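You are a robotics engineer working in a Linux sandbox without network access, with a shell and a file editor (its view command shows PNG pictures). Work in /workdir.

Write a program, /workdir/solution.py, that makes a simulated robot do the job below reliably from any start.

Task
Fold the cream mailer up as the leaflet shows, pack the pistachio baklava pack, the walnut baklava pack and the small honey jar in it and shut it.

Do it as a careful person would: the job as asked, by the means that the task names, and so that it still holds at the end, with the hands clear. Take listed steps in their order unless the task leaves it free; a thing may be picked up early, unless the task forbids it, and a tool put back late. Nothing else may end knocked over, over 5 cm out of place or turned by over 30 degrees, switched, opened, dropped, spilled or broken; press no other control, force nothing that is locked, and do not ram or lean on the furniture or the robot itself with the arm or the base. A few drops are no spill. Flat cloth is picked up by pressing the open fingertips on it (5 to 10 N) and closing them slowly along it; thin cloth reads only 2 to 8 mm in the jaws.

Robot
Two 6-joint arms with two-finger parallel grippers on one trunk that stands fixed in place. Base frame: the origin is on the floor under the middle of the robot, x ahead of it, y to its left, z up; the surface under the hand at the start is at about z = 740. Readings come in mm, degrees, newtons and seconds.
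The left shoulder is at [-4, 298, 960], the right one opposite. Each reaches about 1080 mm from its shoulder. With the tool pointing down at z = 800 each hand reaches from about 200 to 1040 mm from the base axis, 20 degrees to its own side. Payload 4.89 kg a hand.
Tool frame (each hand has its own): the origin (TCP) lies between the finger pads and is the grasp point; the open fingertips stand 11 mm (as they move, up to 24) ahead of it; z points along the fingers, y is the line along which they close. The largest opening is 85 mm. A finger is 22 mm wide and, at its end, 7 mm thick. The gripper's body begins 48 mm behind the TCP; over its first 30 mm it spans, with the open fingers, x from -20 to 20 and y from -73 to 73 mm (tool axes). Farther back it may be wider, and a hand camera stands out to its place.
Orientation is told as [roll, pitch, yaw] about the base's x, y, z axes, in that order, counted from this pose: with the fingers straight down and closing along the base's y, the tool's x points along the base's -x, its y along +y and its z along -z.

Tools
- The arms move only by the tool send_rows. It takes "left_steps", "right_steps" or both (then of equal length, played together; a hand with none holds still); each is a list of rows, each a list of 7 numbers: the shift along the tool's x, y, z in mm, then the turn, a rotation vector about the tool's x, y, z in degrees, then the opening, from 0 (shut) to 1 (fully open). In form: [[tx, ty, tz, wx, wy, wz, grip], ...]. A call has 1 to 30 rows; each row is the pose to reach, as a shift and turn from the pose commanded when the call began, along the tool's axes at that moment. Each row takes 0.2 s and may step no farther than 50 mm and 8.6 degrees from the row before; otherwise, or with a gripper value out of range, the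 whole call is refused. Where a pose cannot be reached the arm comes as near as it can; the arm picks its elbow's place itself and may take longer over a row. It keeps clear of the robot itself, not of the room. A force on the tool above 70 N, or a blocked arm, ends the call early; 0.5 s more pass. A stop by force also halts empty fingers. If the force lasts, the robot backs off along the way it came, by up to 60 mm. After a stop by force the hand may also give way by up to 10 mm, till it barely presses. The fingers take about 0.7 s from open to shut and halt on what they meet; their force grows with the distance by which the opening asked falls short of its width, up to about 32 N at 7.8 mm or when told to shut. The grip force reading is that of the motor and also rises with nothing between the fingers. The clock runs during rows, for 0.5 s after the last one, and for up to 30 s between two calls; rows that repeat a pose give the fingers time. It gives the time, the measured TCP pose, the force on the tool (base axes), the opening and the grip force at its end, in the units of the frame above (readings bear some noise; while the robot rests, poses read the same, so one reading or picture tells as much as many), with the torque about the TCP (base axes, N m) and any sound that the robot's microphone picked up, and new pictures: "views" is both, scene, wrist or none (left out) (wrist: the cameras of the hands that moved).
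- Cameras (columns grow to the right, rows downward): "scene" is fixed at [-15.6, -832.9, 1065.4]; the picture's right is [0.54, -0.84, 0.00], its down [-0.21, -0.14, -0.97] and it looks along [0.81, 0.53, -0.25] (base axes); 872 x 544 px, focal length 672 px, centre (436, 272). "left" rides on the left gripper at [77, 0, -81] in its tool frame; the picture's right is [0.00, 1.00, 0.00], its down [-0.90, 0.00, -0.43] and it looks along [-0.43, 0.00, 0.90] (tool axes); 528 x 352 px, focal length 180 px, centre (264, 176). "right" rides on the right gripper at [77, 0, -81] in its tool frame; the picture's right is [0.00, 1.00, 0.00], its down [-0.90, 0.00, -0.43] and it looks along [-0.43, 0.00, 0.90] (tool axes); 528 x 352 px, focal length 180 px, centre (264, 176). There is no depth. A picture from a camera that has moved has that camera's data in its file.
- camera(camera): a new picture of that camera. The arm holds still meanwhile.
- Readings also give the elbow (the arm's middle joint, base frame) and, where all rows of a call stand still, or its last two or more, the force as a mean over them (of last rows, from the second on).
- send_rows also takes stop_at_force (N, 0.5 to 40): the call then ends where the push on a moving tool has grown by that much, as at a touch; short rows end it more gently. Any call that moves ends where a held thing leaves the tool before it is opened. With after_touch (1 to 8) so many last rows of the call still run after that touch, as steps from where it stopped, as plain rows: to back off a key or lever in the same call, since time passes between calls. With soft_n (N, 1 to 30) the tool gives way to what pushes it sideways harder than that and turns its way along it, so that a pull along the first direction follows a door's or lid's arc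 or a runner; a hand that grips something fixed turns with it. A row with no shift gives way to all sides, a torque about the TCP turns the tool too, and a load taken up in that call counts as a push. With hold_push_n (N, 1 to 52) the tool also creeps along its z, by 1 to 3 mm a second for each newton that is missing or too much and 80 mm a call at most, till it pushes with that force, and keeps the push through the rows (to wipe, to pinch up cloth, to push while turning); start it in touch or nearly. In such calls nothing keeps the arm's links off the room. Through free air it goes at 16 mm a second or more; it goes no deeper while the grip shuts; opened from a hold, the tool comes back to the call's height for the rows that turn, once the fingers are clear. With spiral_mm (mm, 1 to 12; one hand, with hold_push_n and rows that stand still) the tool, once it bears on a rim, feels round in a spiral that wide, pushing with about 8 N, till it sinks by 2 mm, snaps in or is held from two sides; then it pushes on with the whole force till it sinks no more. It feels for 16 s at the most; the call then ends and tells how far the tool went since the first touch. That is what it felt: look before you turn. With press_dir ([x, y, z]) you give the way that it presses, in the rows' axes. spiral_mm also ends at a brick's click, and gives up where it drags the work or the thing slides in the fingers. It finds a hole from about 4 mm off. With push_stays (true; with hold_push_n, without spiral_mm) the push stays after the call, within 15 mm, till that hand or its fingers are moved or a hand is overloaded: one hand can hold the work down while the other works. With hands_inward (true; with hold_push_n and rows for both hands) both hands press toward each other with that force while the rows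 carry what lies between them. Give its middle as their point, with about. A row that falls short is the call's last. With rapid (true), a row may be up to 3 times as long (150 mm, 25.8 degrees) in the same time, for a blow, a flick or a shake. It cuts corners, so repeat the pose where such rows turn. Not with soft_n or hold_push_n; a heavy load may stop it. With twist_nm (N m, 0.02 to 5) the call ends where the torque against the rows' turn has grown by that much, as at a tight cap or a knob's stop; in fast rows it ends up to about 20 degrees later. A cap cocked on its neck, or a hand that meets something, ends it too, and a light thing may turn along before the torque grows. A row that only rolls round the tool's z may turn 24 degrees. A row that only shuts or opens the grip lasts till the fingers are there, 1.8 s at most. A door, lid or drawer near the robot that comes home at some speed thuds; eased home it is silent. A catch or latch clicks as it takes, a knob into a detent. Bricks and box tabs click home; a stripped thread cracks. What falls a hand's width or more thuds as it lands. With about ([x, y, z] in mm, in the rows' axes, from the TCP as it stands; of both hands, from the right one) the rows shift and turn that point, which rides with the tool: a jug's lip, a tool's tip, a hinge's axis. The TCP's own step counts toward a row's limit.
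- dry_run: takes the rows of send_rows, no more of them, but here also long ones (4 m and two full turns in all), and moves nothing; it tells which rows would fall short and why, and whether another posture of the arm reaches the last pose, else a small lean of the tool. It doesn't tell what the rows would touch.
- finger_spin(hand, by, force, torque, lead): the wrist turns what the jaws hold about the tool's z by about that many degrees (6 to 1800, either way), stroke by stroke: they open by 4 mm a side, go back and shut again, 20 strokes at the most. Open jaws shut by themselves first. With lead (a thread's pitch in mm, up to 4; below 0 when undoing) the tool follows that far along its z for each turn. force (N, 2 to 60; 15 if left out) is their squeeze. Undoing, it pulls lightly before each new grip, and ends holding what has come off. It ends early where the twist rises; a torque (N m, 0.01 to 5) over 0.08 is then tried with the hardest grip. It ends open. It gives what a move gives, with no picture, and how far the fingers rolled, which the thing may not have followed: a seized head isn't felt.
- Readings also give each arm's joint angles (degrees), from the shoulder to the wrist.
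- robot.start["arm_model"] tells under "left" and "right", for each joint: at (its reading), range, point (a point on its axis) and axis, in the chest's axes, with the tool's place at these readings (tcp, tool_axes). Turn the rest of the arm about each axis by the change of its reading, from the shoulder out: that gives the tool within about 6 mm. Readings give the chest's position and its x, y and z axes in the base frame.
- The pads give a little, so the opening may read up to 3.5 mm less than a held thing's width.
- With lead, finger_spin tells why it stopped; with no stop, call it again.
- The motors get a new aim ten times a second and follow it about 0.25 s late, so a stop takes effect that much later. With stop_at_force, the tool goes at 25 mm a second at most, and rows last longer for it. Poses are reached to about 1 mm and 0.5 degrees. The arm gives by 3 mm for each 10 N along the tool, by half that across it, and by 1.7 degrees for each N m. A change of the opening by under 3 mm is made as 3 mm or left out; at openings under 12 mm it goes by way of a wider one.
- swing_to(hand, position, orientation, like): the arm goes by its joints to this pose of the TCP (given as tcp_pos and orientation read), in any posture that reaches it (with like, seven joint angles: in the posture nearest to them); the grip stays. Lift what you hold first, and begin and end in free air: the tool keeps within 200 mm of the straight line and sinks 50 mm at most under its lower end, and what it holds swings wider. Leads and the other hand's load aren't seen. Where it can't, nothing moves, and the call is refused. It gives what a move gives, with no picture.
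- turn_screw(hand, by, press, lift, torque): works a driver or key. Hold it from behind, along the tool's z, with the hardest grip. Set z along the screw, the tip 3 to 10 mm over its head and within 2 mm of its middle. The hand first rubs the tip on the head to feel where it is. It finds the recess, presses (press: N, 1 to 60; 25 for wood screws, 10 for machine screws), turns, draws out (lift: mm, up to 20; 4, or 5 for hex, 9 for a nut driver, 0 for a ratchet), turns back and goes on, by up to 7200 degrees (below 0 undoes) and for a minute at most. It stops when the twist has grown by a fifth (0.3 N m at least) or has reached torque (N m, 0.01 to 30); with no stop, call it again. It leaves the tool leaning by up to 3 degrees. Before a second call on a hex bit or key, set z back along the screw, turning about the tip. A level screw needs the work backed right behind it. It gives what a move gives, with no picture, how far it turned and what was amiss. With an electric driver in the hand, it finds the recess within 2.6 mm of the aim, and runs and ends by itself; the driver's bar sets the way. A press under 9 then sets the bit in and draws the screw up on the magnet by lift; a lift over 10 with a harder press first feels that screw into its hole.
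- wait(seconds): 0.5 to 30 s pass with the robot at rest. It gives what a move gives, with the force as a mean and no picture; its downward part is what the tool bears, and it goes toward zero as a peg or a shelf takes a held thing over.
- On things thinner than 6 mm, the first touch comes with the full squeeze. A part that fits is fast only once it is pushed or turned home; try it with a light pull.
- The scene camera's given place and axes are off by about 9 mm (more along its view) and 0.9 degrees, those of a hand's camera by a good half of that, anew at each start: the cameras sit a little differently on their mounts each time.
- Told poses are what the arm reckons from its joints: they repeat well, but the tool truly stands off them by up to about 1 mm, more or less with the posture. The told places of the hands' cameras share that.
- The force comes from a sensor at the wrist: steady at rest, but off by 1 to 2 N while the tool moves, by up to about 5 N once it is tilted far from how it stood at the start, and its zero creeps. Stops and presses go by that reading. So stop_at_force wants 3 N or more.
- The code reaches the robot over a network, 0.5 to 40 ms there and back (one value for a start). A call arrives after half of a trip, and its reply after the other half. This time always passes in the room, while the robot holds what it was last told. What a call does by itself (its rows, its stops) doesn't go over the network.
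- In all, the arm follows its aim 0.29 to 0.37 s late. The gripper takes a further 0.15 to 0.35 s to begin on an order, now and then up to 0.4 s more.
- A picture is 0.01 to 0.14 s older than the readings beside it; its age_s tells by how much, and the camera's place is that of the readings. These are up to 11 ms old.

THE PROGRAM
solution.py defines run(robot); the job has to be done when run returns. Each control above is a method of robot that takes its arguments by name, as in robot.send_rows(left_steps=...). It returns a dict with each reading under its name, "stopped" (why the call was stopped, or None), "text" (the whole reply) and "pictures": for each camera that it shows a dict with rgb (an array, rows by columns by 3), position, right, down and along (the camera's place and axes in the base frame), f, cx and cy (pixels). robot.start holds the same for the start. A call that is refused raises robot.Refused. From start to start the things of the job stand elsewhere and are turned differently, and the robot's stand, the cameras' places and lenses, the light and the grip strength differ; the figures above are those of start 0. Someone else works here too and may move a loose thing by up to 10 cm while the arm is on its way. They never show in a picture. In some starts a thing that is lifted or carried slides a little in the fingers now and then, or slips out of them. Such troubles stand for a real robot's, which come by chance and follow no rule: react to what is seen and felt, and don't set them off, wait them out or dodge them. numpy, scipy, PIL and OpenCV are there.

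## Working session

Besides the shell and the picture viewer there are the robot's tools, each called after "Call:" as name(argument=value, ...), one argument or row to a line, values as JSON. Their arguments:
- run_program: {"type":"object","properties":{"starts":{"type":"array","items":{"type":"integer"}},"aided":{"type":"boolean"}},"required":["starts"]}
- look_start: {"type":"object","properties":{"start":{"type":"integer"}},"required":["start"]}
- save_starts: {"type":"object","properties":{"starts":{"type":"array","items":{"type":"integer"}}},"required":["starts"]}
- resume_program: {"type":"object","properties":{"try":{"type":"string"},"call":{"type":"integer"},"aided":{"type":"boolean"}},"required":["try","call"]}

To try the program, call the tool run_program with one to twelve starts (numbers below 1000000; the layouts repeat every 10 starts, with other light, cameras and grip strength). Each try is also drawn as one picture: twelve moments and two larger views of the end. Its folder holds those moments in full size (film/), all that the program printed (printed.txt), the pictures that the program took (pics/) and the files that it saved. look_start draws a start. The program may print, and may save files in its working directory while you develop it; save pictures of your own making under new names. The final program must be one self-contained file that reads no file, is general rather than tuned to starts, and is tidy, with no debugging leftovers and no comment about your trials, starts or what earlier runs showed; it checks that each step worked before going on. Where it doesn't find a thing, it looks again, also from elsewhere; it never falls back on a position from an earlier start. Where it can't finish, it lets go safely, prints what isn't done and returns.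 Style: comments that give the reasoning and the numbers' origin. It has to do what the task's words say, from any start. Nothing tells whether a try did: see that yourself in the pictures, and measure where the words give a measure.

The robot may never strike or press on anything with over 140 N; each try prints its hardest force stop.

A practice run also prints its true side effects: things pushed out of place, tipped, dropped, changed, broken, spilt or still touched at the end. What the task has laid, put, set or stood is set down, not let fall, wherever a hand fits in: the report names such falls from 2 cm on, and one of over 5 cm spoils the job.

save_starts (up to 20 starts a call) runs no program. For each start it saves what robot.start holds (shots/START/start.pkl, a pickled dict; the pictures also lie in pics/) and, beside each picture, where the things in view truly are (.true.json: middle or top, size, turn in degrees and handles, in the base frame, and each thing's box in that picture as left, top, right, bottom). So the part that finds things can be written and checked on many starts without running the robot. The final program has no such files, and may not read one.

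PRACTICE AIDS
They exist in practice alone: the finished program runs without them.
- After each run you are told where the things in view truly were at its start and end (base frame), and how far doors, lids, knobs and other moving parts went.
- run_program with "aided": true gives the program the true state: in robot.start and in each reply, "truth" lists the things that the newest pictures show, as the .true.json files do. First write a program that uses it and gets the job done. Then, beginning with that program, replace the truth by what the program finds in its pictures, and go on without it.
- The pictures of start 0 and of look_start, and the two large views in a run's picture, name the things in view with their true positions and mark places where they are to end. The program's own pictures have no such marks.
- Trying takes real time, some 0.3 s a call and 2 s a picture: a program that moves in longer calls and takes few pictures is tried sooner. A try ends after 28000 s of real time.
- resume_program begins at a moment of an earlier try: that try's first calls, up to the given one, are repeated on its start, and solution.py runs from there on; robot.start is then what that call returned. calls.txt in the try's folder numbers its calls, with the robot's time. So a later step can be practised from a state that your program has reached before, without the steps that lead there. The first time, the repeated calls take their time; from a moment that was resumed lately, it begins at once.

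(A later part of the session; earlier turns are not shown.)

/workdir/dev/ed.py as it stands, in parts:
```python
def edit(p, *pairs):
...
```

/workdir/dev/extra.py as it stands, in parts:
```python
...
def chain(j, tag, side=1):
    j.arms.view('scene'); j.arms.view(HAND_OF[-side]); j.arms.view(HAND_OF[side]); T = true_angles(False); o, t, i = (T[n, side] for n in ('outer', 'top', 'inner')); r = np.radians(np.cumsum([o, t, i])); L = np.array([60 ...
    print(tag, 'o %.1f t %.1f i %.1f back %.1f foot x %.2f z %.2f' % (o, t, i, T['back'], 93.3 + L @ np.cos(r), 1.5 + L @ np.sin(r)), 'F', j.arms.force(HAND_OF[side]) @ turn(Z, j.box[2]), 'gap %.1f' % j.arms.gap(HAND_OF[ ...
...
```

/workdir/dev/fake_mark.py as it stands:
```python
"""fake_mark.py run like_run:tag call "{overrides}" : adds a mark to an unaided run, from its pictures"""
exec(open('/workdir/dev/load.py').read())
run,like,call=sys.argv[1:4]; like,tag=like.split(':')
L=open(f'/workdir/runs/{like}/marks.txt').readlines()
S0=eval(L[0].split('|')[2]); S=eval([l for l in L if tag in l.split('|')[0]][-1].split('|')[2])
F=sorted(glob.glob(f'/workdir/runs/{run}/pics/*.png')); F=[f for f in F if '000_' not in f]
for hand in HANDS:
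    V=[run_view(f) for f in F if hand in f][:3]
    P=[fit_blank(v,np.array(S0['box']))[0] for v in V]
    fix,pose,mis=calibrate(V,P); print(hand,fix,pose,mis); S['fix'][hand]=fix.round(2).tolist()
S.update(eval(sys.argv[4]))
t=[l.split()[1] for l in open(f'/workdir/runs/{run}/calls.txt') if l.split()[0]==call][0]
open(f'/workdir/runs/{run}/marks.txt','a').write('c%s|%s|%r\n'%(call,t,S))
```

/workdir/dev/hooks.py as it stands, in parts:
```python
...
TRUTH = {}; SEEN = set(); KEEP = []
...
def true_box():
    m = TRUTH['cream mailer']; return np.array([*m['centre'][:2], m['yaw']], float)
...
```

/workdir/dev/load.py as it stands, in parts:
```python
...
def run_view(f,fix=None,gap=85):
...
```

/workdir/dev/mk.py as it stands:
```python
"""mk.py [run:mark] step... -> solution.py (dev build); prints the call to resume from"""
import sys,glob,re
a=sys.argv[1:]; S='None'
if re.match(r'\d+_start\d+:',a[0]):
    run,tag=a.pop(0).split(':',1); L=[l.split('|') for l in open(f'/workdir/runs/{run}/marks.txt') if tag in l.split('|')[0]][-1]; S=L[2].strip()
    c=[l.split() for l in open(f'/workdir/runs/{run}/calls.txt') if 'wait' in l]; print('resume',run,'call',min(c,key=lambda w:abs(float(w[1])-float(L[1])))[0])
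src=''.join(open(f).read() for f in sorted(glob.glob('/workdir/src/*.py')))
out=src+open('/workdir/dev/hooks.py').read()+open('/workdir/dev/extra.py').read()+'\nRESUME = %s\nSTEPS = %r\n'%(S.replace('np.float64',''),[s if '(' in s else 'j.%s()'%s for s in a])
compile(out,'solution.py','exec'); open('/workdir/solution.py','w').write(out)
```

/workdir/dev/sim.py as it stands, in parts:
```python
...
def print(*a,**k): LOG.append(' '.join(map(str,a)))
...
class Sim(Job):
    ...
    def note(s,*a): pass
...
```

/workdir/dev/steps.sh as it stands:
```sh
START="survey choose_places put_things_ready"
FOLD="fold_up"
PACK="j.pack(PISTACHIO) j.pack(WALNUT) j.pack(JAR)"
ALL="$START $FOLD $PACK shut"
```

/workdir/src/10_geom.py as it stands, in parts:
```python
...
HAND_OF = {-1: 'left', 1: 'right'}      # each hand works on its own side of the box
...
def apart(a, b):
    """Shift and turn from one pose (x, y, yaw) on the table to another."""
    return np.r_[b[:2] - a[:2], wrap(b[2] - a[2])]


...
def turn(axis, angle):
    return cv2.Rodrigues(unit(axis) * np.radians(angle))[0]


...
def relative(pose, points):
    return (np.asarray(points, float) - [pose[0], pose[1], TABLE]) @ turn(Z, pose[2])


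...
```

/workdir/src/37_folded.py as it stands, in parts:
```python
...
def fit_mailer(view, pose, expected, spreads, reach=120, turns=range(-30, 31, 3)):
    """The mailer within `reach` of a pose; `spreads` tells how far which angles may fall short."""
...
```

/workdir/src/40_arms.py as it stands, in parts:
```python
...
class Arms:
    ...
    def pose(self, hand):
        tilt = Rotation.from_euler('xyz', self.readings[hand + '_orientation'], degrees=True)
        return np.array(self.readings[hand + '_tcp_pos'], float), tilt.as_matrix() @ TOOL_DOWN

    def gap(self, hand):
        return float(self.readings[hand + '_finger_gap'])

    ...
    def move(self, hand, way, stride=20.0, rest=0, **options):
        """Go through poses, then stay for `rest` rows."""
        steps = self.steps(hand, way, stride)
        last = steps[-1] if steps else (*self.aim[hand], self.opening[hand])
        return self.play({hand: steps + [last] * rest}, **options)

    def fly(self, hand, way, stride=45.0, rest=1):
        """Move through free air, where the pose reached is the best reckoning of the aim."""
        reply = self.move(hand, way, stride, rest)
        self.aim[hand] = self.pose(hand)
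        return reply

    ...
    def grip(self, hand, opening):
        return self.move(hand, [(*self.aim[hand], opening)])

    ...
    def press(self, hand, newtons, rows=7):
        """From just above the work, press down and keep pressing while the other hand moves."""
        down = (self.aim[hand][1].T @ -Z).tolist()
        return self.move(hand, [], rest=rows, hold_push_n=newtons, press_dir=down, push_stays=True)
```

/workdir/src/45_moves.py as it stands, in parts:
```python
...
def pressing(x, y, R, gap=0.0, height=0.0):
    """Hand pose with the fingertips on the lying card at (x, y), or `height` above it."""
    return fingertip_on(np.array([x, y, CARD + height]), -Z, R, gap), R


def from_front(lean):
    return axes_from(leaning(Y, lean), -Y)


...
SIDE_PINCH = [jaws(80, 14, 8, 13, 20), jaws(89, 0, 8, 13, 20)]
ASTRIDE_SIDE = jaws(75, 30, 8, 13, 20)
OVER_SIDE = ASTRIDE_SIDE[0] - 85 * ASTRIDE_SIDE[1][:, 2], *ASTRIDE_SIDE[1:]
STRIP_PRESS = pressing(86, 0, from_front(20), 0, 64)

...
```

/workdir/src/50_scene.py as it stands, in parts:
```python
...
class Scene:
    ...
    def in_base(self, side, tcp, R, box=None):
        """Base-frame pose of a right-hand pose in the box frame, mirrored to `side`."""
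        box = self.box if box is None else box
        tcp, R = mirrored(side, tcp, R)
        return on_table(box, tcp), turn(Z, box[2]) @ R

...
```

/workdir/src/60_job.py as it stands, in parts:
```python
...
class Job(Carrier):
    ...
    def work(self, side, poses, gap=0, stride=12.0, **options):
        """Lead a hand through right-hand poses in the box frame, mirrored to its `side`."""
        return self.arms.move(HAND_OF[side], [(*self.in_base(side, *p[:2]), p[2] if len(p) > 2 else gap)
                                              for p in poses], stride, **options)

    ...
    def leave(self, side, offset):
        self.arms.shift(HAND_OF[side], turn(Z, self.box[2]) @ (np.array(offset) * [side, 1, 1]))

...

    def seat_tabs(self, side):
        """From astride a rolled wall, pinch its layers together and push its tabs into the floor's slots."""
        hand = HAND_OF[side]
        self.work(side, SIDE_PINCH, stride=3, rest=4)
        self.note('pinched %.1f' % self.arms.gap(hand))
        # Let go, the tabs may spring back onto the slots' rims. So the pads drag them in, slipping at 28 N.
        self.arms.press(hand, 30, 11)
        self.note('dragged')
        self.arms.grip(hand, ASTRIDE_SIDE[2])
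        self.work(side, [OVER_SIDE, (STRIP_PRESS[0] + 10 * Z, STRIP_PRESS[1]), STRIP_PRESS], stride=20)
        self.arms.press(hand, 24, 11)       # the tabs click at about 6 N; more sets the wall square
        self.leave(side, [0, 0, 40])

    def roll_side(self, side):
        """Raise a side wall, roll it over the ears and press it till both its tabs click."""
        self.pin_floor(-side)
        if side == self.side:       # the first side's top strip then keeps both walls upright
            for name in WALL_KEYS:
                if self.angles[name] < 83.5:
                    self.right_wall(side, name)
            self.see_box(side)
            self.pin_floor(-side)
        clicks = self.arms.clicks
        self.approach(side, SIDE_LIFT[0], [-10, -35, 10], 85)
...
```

```bash
cd /workdir && cat > /tmp/b.py <<'EOF'
exec(open('/workdir/dev/load.py').read())
S=eval([l for l in open('/workdir/runs/078_start48/marks.txt')][-1].split('|')[2])
for f in ('218_right','224_left','238_left'):
    v=run_view(f'/workdir/runs/078_start48/pics/{f}.png', S['fix'])
    A=dict(S['angles'])
    if f!='238_left': A.update({(n,-1):0 for n in ('outer','top','inner')})
    fit=fit_mailer(v,np.array([627,-277,-135.]),A,{n:8 for n in ('back','front','lid','tuck')})
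    print(f,fit.pose.round(2).tolist(),fit.match)
EOF
python3 /tmp/b.py
```

```text
218_right [632.35, -282.5, -134.86] 0.47877389767598433
224_left [629.64, -283.59, -135.6] 0.4531715663077235
238_left [632.79, -284.91, -137.19] 0.43374284519274203
```

```bash
cd /workdir && python3 dev/fake_mark.py 078_start48 063_start38:fold_up 190 "{'box':[629.64, -283.59, -135.6],'holder':1,'opening':{'left':0.0,'right':0.0}}"
cat >> dev/extra.py <<'EOF'
def after_drag(j, side=-1):
    h = HAND_OF[side]; a = j.arms
    def st(tag): chain(j, '%s t=%.1f' % (tag, a.readings['t']), side); print('    true tcp', relative(true_box(), a.pose(h)[0]), 'box err', apart(true_box(), j.box))
    print(a.robot.start['text'])
    st('dragged'); print(a.grip(h, ASTRIDE_SIDE[2])['text']); st('opened')
    j.work(side, [OVER_SIDE, (STRIP_PRESS[0] + 10 * Z, STRIP_PRESS[1]), STRIP_PRESS], stride=20); st('over')
    print(a.press(h, 24, 11)['text']); st('pressed'); j.leave(side, [0, 0, 40]); st('left')
EOF
python3 dev/mk.py 078_start48:c190 "after_drag(j)"
```

```text
left [ 1.5  4.8  1.6  0.2 -0.4  0.3] [ 698.7 -324.5 -125.8] 0.15621148258575873
right [ 3.2 -3.4 -3.5  0.1  0.3 -0. ] [ 699.7 -321.8 -125.5] 0.13184255854034727
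resume 078_start48 call 155
```

Call:
resume_program(
  try="078_start48",
  call=190,
  aided=true,
)

```text
start 48: the program ran to its end; ended at 507 s after 20 calls; force stops 0; side effects: gift box is still touched; picture: runs/080_start48/film.png
truly, at the start (base frame, mm): cream mailer middle [699.0, -322.0, 741.0], turned -126.0 degrees; pistachio baklava pack middle [934.0, -87.0, 754.0], turned -95.0 degrees; cream mailer inside top [702.0, -324.0, 743.0], turned -126.0 degrees; walnut baklava pack middle [978.0, -278.0, 754.0], turned -11.0 degrees; small honey jar middle [618.0, -639.0, 756.0], turned -164.0 degrees; cream mailer right inner wall middle [587.0, -477.0, 741.0], turned to 0.0 degrees (shut 90.0, open 0.0); cream mailer right wall top middle [607.0, -450.0, 741.0], turned to 0.0 degrees (shut 90.0, open 0.0); cream mailer left front ear middle [697.0, -178.0, 741.0], turned to -0.0 degrees (shut 90.0, open 0.0); cream mailer right front ear middle [562.0, -365.0, 741.0], turned to -0.0 degrees (shut 90.0, open 0.0); cream mailer right outer wall middle [626.0, -422.0, 741.0], turned to -0.0 degrees (shut 90.0, open 0.0); cream mailer front wall middle [629.0, -271.0, 741.0], turned to 0.0 degrees (shut 90.0, open 0.0); cream mailer right back ear middle [701.0, -465.0, 741.0], turned to 0.0 degrees (shut 90.0, open 0.0); cream mailer left inner wall middle [811.0, -167.0, 741.0], turned to 0.0 degrees (shut 90.0, open 0.0); cream mailer left wall top middle [791.0, -194.0, 741.0], turned to 0.0 degrees (shut 90.0, open 0.0); cream mailer left outer wall middle [772.0, -221.0, 741.0], turned to -0.0 degrees (shut 90.0, open 0.0)
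truly, at the end (base frame, mm): cream mailer middle [632.0, -281.0, 741.0], turned -136.0 degrees; pistachio baklava pack middle [473.0, -606.0, 754.0], turned 155.0 degrees; cream mailer inside top [635.0, -284.0, 743.0], turned -136.0 degrees; walnut baklava pack middle [557.0, -746.0, 754.0], turned -33.0 degrees; small honey jar middle [618.0, -639.0, 756.0], turned -164.0 degrees; cream mailer left wall top middle [697.0, -219.0, 802.0], turned to 94.9 degrees (shut 90.0, open 0.0); cream mailer back wall middle [671.0, -322.0, 772.0], turned to 89.3 degrees (shut 90.0, open 0.0); cream mailer right inner wall middle [570.0, -341.0, 772.0], turned to 85.4 degrees (shut 90.0, open 0.0); cream mailer front wall middle [593.0, -240.0, 772.0], turned to 89.3 degrees (shut 90.0, open 0.0); cream mailer left lid wing middle [753.0, -256.0, 857.0], turned to 0.0 degrees (shut 90.0, open 0.0); cream mailer right outer wall middle [565.0, -346.0, 772.0], turned to 89.6 degrees (shut 90.0, open 0.0); cream mailer right wall top middle [567.0, -344.0, 802.0], turned to 94.0 degrees (shut 90.0, open 0.0); cream mailer left inner wall middle [695.0, -221.0, 772.0], turned to 85.5 degrees (shut 90.0, open 0.0); cream mailer left outer wall middle [699.0, -217.0, 772.0], turned to 89.6 degrees (shut 90.0, open 0.0); cream mailer left front ear middle [675.0, -196.0, 771.0], turned to 89.5 degrees (shut 90.0, open 0.0); cream mailer lid middle [677.0, -329.0, 857.0], turned to -7.9 degrees (shut 90.0, open 0.0)
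truly, parts that move: cream mailer right inner wall turns from 90 (shut) to 0 (open) degrees: 0 at the start, -0.1 to 109.6 on the way, 85.4 at the end; cream mailer right wall top turns from 90 (shut) to 0 (open) degrees: 0 at the start, 0 to 99 on the way, 94 at the end; cream mailer left front ear turns from 90 (shut) to 0 (open) degrees: -0 at the start, -34.3 to 162.4 on the way, 89.5 at the end; cream mailer right front ear turns from 90 (shut) to 0 (open) degrees: -0 at the start, -34.3 to 160.8 on the way, 89.5 at the end; cream mailer right outer wall turns from 90 (shut) to 0 (open) degrees: -0 at the start, -0 to 90.4 on the way, 89.6 at the end; cream mailer front wall turns from 90 (shut) to 0 (open) degrees: 0 at the start, 0 to 148.4 on the way, 89.3 at the end; cream mailer right back ear turns from 90 (shut) to 0 (open) degrees: 0 at the start, -33.6 to 161.8 on the way, 89.5 at the end; cream mailer left inner wall turns from 90 (shut) to 0 (open) degrees: 0 at the start, 0 to 109.3 on the way, 85.5 at the end
```

```bash
cd /workdir && cat runs/080_start48/log.txt | grep -v "^right\|elbow\|joint\|chest" | cut -c1-330
```

```text
t: 493.6
left_tcp_pos: [695.8, -218.0, 768.3]
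left_orientation: [0.1, -21.1, -45.4]
left_ft_force: [-0.7, 4.3, 28.7]
left_mean force: [-0.58, 5.03, 22.47]
left_still pressing with: 30
left_moment: [-0.14, 0.13, -0.13]
left_finger_gap: 9.2
left_finger_force: 19.1
heard: click, click
dragged t=493.6 o 90.0 t 80.4 i 100.0 back 88.8 foot x 86.91 z 4.55 F [-2.5 -3.6 28.7] gap 9.2 [-93.2  -0.6  28.3]
    true tcp [-90.4  -0.3  28.3] box err [-1.4 -2.6  0.4]
t: 499.4
left_tcp_pos: [696.7, -218.4, 764.3]
left_orientation: [0.8, -21.1, -45.6]
left_ft_force: [3.4, 2.0, 22.6]
left_mean force: [2.91, 1.99, 23.07]
left_moment: [0.12, -0.03, -0.11]
left_finger_gap: 34.4
left_finger_force: 3.1
opened t=499.4 o 89.6 t 80.5 i 98.8 back 89.1 foot x 85.80 z 4.60 F [-3.8  0.9 22.6] gap 34.4 [-93.5   0.3  24.3]
    true tcp [-90.7   0.6  24.3] box err [-1.4 -2.6  0.4]
over t=501.8 o 90.4 t 93.9 i 86.1 back 89.2 foot x 86.41 z 2.88 F [-5.2 -4.6 17.5] gap 0.0 [-85.5   1.8  86.5]
    true tcp [-82.1   1.4  86.5] box err [-2.4 -2.6  0.4]
t: 504.8
left_tcp_pos: [689.4, -227.5, 821.7]
left_orientation: [0.1, -19.5, -45.7]
left_ft_force: [-6.5, 3.3, 23.7]
left_mean force: [-4.26, 4.26, 21.7]
left_still pressing with: 24
left_moment: [0.0, 0.18, -0.07]
left_finger_gap: 0.0
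left_finger_force: 14.7
pressed t=504.8 o 89.6 t 94.9 i 85.5 back 89.3 foot x 86.85 z 2.86 F [ 2.3 -6.9 23.7] gap 0.0 [-81.9   1.7  81.7]
    true tcp [-78.5   1.4  81.7] box err [-2.4 -2.6  0.4]
left t=506.2 o 89.6 t 94.9 i 85.5 back 89.3 foot x 86.85 z 2.86 F [-0.8 -0.   0.3] gap 0.0 [-84.1   2.3 106.7]
    true tcp [-80.6   1.9 106.7] box err [-2.4 -2.6  0.4]
== after_drag(j) 506.2
```

```bash
cd /workdir; for r in 078_start45 078_start46 078_start47; do echo $r; python3 - <<EOF
L=[l.split() for l in open('runs/$r/calls.txt')]
t=[0]+[float(l[1]) for l in L]
d=[round(b-a,1) for a,b in zip(t,t[1:])]
w=[i for i,l in enumerate(L) if l[3]=='wait' and d[i]>9]
print(' '.join(('%s:'%L[i][0] if i%10==9 else '')+(str(d[i]) if L[i][3]=='send_rows' else L[i][3][0].upper()+('%.0f'%d[i] if L[i][3]=='wait' else '')) for i in range(w[0]-14,w[-1]+22)))
EOF
done
```

```text
078_start45
2.7 C 60:1.0 0.9 2.5 C 4.3 3.3 3.7 3.1 2.6 2.1 70:6.7 3.4 W10 3.1 3.0 2.2 5.8 C 4.6 2.3 80:1.1 2.0 1.9 C 1.2 0.9 2.0 C 3.7 5.5 90:2.0 2.9 C 5.1 2.2 6.6 3.5 W10 3.3 1.6 100:2.1 C 4.0 2.1 5.5 2.0 1.3 C 4.1 5.5 110:W2 3.0 1.9 C 4.6 6.2 W2 3.2 2.3
078_start46
C 1.9 C 1.3 2.4 C 3.7 30:3.2 3.6 3.1 2.6 2.0 6.6 3.4 W10 3.2 2.0 40:2.2 4.8 C 3.8 5.4 2.0 2.5 C 4.8 1.2 50:6.6 3.4 W11 3.2 1.6 2.0 C 3.8 2.3 5.4 60:2.0 1.2 C 4.0 5.4 W2 3.0 1.9 C 3.7 70:5.3 W2 3.0 2.2
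078_start47
2.7 C 0.9 30:0.8 2.4 C 3.6 3.3 3.6 2.9 2.6 2.0 6.6 40:3.4 W11 3.0 2.8 1.4 1.8 5.6 C 3.9 5.4 50:1.9 2.5 C 4.7 1.2 6.6 3.4 W10 3.2 1.6 60:2.0 C 3.9 2.2 5.4 2.0 1.2 C 3.9 5.4 70:W2 3.2 1.9 C 3.8 5.1 W2 3.3 2.2
```

```bash
cd /workdir && sed -n 1,75p src/20_card.py && python3 - <<'EOF'
exec(open('dev/ed.py').read())
edit('src/60_job.py',
(("    def seat_tabs(self, side):", "    def roll_side(self, side):"), '''    def seat_tabs(self, side):
        """From astride a rolled wall, pinch its layers together and push its tabs into the floor's slots."""
        arms, hand = self.arms, HAND_OF[side]
        self.work(side, SIDE_PINCH, stride=3, rest=4)
        self.note('pinched %.1f' % self.arms.gap(hand))
        # Let go, the tabs may spring back onto the slots' rims. So the pads drag them in, slipping at 28 N.
        arms.press(hand, 30, 11)
        self.note('dragged')
        tcp, R = arms.pose(hand)
        # The top strip is only 7 mm wide, and the pinch tells its place better than a picture does.
        off = np.clip(relative(self.box, tcp)[0] - side * STRIP_X, -4, 4)
        print('  strip off %.1f' % off)     # dev
        self.box = self.box + turn(Z, self.box[2]) @ X * off
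        arms.move(hand, [(tcp + 7 * Z, R, ASTRIDE_SIDE[2])], rest=3)        # the arm has given by 9 mm
        self.note('opened')
        tcp, R = self.in_base(side, *OVER_SIDE[:2])
        arms.fly(hand, [(tcp, R)], 20, rest=2)
        self.work(side, [(STRIP_PRESS[0] + 10 * Z, STRIP_PRESS[1]), STRIP_PRESS], stride=20)
        arms.press(hand, 24, 11)        # the tabs click at about 6 N; more sets the wall square
        self.note('pressed at %s' % relative(true_box() if TRUTH else self.box, arms.pose(hand)[0]))
        self.leave(side, [0, 0, 40])

    def roll_side(self, side):'''))
edit('src/45_moves.py',
("STRIP_PRESS = pressing(86, 0, from_front(20), 0, 64)", "STRIP_X = 90        # the middle of a rolled wall\nSTRIP_PRESS = pressing(STRIP_X - 1.5, 0, from_front(20), 0, 64)"))
EOF
cat dev/ed.py; grep -n "def roll_side" -A3 src/60_job.py
```

```text
# ---------------------------------------------------------------- the mailer
# Box frame: origin on the table under the middle of the floor, x to the right, y toward the
# lid. Panels are given as they lie in the flat blank, measured in pictures from above.

CARD = 3.0
WALL_Y, LID_Y, TUCK_Y = 56.5, 117.5, 226.8      # creases across the blank
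EAR_X, WING_X = 89.7, 81.2                      # creases along it
OUTER_X, TOP_X, INNER_X = 93.3, 154.2, 161.1


def convex(points):
    return cv2.convexHull(np.array(points, np.float32))[:, 0].astype(float)


def build_panels():
    """name: (parent, point on the crease, crease axis, outline); parents come first."""
    def both(half):
        return [(s * x, y) for x, y in half for s in (1, -1)]

    def panel(parent, crease, away, outline):
        return parent, np.array([*crease, CARD / 2]), np.cross(away, Z), convex(outline)

    panels = {
        'floor': panel(None, (0, 0), X, both([(OUTER_X, -WALL_Y), (OUTER_X, WALL_Y)])),
        'front': panel('floor', (0, -WALL_Y), -Y, both([(EAR_X, -WALL_Y), (EAR_X, -LID_Y)])),
        'back': panel('floor', (0, WALL_Y), Y, both([(EAR_X, WALL_Y), (EAR_X, LID_Y)])),
        'lid': panel('back', (0, LID_Y), Y, both([(WING_X, LID_Y), (WING_X, TUCK_Y)])),
        'tuck': panel('lid', (0, TUCK_Y), Y, both([(77.5, TUCK_Y), (77.3, 264), (72, 277), (59, 282)])),
    }
    ear = [(EAR_X, 60), (142, 60), (142, 100), (117, 114), (EAR_X, 115.5)]
    wing = [(WING_X, 119.5), (101, 126.5), (113, 137), (124.5, 151), (133.8, 168),
            (133.8, 202.5), (WING_X, 221)]
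    for s in (1, -1):
        def side(parent, x, outline):
            return panel(parent, (s * x, 0), s * X, [(s * a, b) for a, b in outline])

        def strip(x0, half0, x1, half1):
            return [(x0, -half0), (x0, half0), (x1, -half1), (x1, half1)]

        panels['front ear', s] = side('front', EAR_X, [(x, -y) for x, y in ear])
        panels['back ear', s] = side('back', EAR_X, ear)
        panels['wing', s] = side('lid', WING_X, wing)
        panels['outer', s] = side('floor', OUTER_X, strip(OUTER_X, 58, TOP_X, 58))
        panels['top', s] = side(('outer', s), TOP_X, strip(TOP_X, 54, INNER_X, 54))
        panels['inner', s] = side(('top', s), INNER_X, strip(INNER_X, 53.8, 220, 51))
    return panels


PANELS = build_panels()


def placed(angles):
    """For each panel the turn and shift that carry it from the flat blank to its folded place."""
    frames = {None: (np.eye(3), np.zeros(3))}
    for name, (parent, crease, axis, _) in PANELS.items():
        R, t = frames[parent]
        fold = turn(axis, angles.get(name, 0.0))
        frames[name] = R @ fold, t + R @ (crease - fold @ crease)
    return frames


def flat_outline(spacing):
    """Points and outward normals on the rim of the flat blank, away from cuts between panels."""
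    rim = [along_outline(p[3], spacing) for p in PANELS.values()]
    points, normals = (np.vstack(part) for part in zip(*rim))
    free = np.all([depth_in(p[3], points + 6 * normals) < -1 for p in PANELS.values()], axis=0)
    free &= np.hypot(points[:, 0], points[:, 1] + LID_Y) > 14      # the thumb notch
    free &= (abs(points[:, 0]) < 219) | (abs(abs(points[:, 1]) - 30) > 13)      # the tabs
    n = free.sum()
    return np.c_[points[free], np.full(n, CARD)], np.c_[normals[free], np.zeros(n)]


RIM, RIM_NORMALS = flat_outline(5)
def edit(p, *pairs):
    s=open(p).read()
    for a,b in pairs:
        if isinstance(a,tuple):
            i=s.index(a[0]); j=s.index(a[1],i) if a[1] else len(s); s=s[:i]+b+s[j:]
        else:
            assert s.count(a)==1,(p,a,s.count(a)); s=s.replace(a,b)
    open(p,'w').write(s)
311:    def roll_side(self, side):    def roll_side(self, side):
312-        """Raise a side wall, roll it over the ears and press it till both its tabs click."""
313-        self.pin_floor(-side)
314-        if side == self.side:       # the first side's top strip then keeps both walls upright
```

```bash
cd /workdir && sed -i 's/    def roll_side(self, side):    def roll_side(self, side):/    def roll_side(self, side):/' src/60_job.py && python3 dev/fake_mark.py 078_start48 063_start38:ears 168 "{'box':[630, -281, -135],'holder':-1,'opening':{'left':0.0,'right':85.0}}" && sed -i 's/np.float64(\([-0-9.e]*\))/\1/g' runs/078_start48/marks.txt && python3 dev/mk.py 078_start48:c168 "j.see_box(1)" "j.angles.update(back=87,front=88)" "print([j.roll_side(s) for s in (1,-1)])" "show(j)"
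```

```text
left [ 1.5  4.8  1.6  0.2 -0.4  0.3] [ 698.7 -324.5 -125.8] 0.15621148258575873
right [ 3.2 -3.4 -3.5  0.1  0.3 -0. ] [ 699.7 -321.8 -125.5] 0.13184255854034727
resume 078_start48 call 155
```

Call:
resume_program(
  try="078_start48",
  call=168,
  aided=true,
)

```text
start 48: the program ran to its end; ended at 512 s after 52 calls; force stops 0; side effects: gift box is still touched; picture: runs/081_start48/film.png
truly, at the start (base frame, mm): cream mailer middle [699.0, -322.0, 741.0], turned -126.0 degrees; pistachio baklava pack middle [934.0, -87.0, 754.0], turned -95.0 degrees; cream mailer inside top [702.0, -324.0, 743.0], turned -126.0 degrees; walnut baklava pack middle [978.0, -278.0, 754.0], turned -11.0 degrees; small honey jar middle [618.0, -639.0, 756.0], turned -164.0 degrees; cream mailer right inner wall middle [587.0, -477.0, 741.0], turned to 0.0 degrees (shut 90.0, open 0.0); cream mailer right wall top middle [607.0, -450.0, 741.0], turned to 0.0 degrees (shut 90.0, open 0.0); cream mailer left front ear middle [697.0, -178.0, 741.0], turned to -0.0 degrees (shut 90.0, open 0.0); cream mailer right front ear middle [562.0, -365.0, 741.0], turned to -0.0 degrees (shut 90.0, open 0.0); cream mailer right outer wall middle [626.0, -422.0, 741.0], turned to -0.0 degrees (shut 90.0, open 0.0); cream mailer front wall middle [629.0, -271.0, 741.0], turned to 0.0 degrees (shut 90.0, open 0.0); cream mailer right back ear middle [701.0, -465.0, 741.0], turned to 0.0 degrees (shut 90.0, open 0.0); cream mailer left inner wall middle [811.0, -167.0, 741.0], turned to 0.0 degrees (shut 90.0, open 0.0); cream mailer left wall top middle [791.0, -194.0, 741.0], turned to 0.0 degrees (shut 90.0, open 0.0); cream mailer left outer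 wall middle [772.0, -221.0, 741.0], turned to -0.0 degrees (shut 90.0, open 0.0)
truly, at the end (base frame, mm): cream mailer middle [631.0, -280.0, 741.0], turned -136.0 degrees; pistachio baklava pack middle [473.0, -606.0, 754.0], turned 155.0 degrees; cream mailer inside top [634.0, -283.0, 743.0], turned -136.0 degrees; walnut baklava pack middle [557.0, -746.0, 754.0], turned -33.0 degrees; small honey jar middle [618.0, -639.0, 756.0], turned -164.0 degrees; cream mailer back wall middle [671.0, -321.0, 772.0], turned to 89.3 degrees (shut 90.0, open 0.0); cream mailer right inner wall middle [569.0, -341.0, 772.0], turned to 86.3 degrees (shut 90.0, open 0.0); cream mailer front wall middle [592.0, -240.0, 772.0], turned to 89.4 degrees (shut 90.0, open 0.0); cream mailer right outer wall middle [564.0, -346.0, 772.0], turned to 89.6 degrees (shut 90.0, open 0.0); cream mailer right wall top middle [567.0, -343.0, 802.0], turned to 93.0 degrees (shut 90.0, open 0.0); cream mailer lid middle [677.0, -327.0, 857.0], turned to -8.0 degrees (shut 90.0, open 0.0); cream mailer left inner wall middle [693.0, -220.0, 772.0], turned to 87.4 degrees (shut 90.0, open 0.0); cream mailer left outer wall middle [698.0, -215.0, 772.0], turned to 89.5 degrees (shut 90.0, open 0.0); cream mailer left wall top middle [696.0, -218.0, 802.0], turned to 91.9 degrees (shut 90.0, open 0.0); cream mailer left front ear middle [674.0, -195.0, 771.0], turned to 89.5 degrees (shut 90.0, open 0.0); cream mailer right lid wing middle [600.0, -398.0, 858.0], turned to 8.9 degrees (shut 90.0, open 0.0)
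truly, parts that move: cream mailer right inner wall turns from 90 (shut) to 0 (open) degrees: 0 at the start, -0.1 to 109.8 on the way, 86.3 at the end; cream mailer right wall top turns from 90 (shut) to 0 (open) degrees: 0 at the start, 0 to 98.9 on the way, 93 at the end; cream mailer left front ear turns from 90 (shut) to 0 (open) degrees: -0 at the start, -34.3 to 162.4 on the way, 89.5 at the end; cream mailer right front ear turns from 90 (shut) to 0 (open) degrees: -0 at the start, -34.3 to 160.8 on the way, 89.5 at the end; cream mailer right outer wall turns from 90 (shut) to 0 (open) degrees: -0 at the start, -0 to 90.4 on the way, 89.6 at the end; cream mailer front wall turns from 90 (shut) to 0 (open) degrees: 0 at the start, 0 to 148.4 on the way, 89.4 at the end; cream mailer right back ear turns from 90 (shut) to 0 (open) degrees: 0 at the start, -33.6 to 161.8 on the way, 89.5 at the end; cream mailer left inner wall turns from 90 (shut) to 0 (open) degrees: 0 at the start, 0 to 108.8 on the way, 87.4 at the end
```

```bash
cd /workdir && cat runs/081_start48/log.txt | cut -c1-250; awk '$1>168' runs/081_start48/calls.txt | awk '{printf "%s%s ", $2,substr($4,1,1)} END{print ""}'
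```

```text
see 0 r m 0.58 moved [1. 2. 0.] err [-0.  1.  0.] feL+6 | back=87 front=89 beL=90 feL=91 lid=-8 beR=91 feR=90
== j.see_box(1) 408.1
== j.angles.update(back=87,front=88) 411.2
see 1 r m 0.61 moved [ 0. -0. -0.] err [-0.  0.  0.] feL+7 | 
rolled L -0.4 0.4 30.0 R -1.6 1.8 1.4 | [0. 0. 0.]  oR=90 iR=60 tR=99 wR=9
pinched 9.2 L -0.4 0.6 29.8 R 2.9 0.8 5.3 | [0. 0. 0.]  beR=90 iR=110 tR=70
   ! heard: click, click
dragged L -0.6 0.8 30.9 R 7.0 0.8 29.7 | [0. 0. 0.]  iR=100 tR=81
  strip off -0.2
opened L -0.0 -0.8 32.0 R 1.0 1.8 3.6 | [0. 0. 0.]  back=88 iR=98
pressed at [86.7  2.3 88.9] L -0.2 0.6 31.3 R -0.3 0.0 22.4 | [0. 0. 0.]  iR=87 tR=94
see 2 r m 0.56 moved [-0.  1. -0.] err [-0.  0.  0.] feL+8 | 
see 3 l m 0.55 moved [-1. -4. -1.] err [ 1. -0. -1.]  | 
   ! stopped in row 20 (left hand): the held thing left the tool; the commanded pose is now the measured one
rolled L 0.5 0.1 0.5 R 2.5 -1.2 30.5 | [-1.  2.  0.]  oL=90 tL=99 iL=59
pinched 9.2 L -2.3 -1.7 4.3 R 1.4 -0.8 30.0 | [-1.  1.  0.]  feL=90 tL=71 iL=109
   ! heard: click, click
dragged L -1.7 -4.8 29.1 R -1.6 0.9 30.1 | [-1.  1.  0.]  tL=81 iL=100
  strip off -1.2
opened L -2.9 2.9 12.6 R -0.8 -0.3 31.9 | [0. 1. 0.]  back=89 iL=99
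pressed at [-87.2   1.   88.4] L 1.1 -5.9 24.8 R -1.6 1.0 30.6 | [0. 1. 0.]  tL=92 iL=88
see 4 l m 0.54 moved [-0.  2. -1.] err [ 0.  1. -1.]  | oL=90 iL=87
[True, True]
== print([j.roll_side(s) for s in (1,-1)]) 508.2
TRUE [ 631. -280. -136.] back=89.3 front=89.3 beL=89.5 feL=89.5 oL=89.5 lid=-8.0 beR=89.5 feR=89.5 wL=0.0 tL=91.9 oR=89.6 iR=86.3 tR=93.0 wR=8.9 tuck=-0.0 iL=87.4
== show(j) 511.1
408.1s 408.1c 411.2w 412.2w 413.5s 413.5c 419.3s 429.8s 436.3s 436.3c 438.4s 438.4c 441.4s 441.4c 442.9s 442.9c 445.0s 446.3s 449.2s 449.2c 450.5s 452.7s 452.7c 456.9s 459.8s 465.3s 467.4s 470.3s 470.3c 475.3s 484.9s 491.0s 491.9s 491.9c 494.0s 494.0c 496.9s 496.9c 498.4s 498.4c 500.6s 501.9s 504.8s 504.8c 506.1s 508.2s 508.3c 511.1w 511.1c 511.1c 511.1c 512.1w 
```

```bash
cd /workdir && . dev/steps.sh && python3 dev/mk.py $ALL
```

```text
(no output)
```

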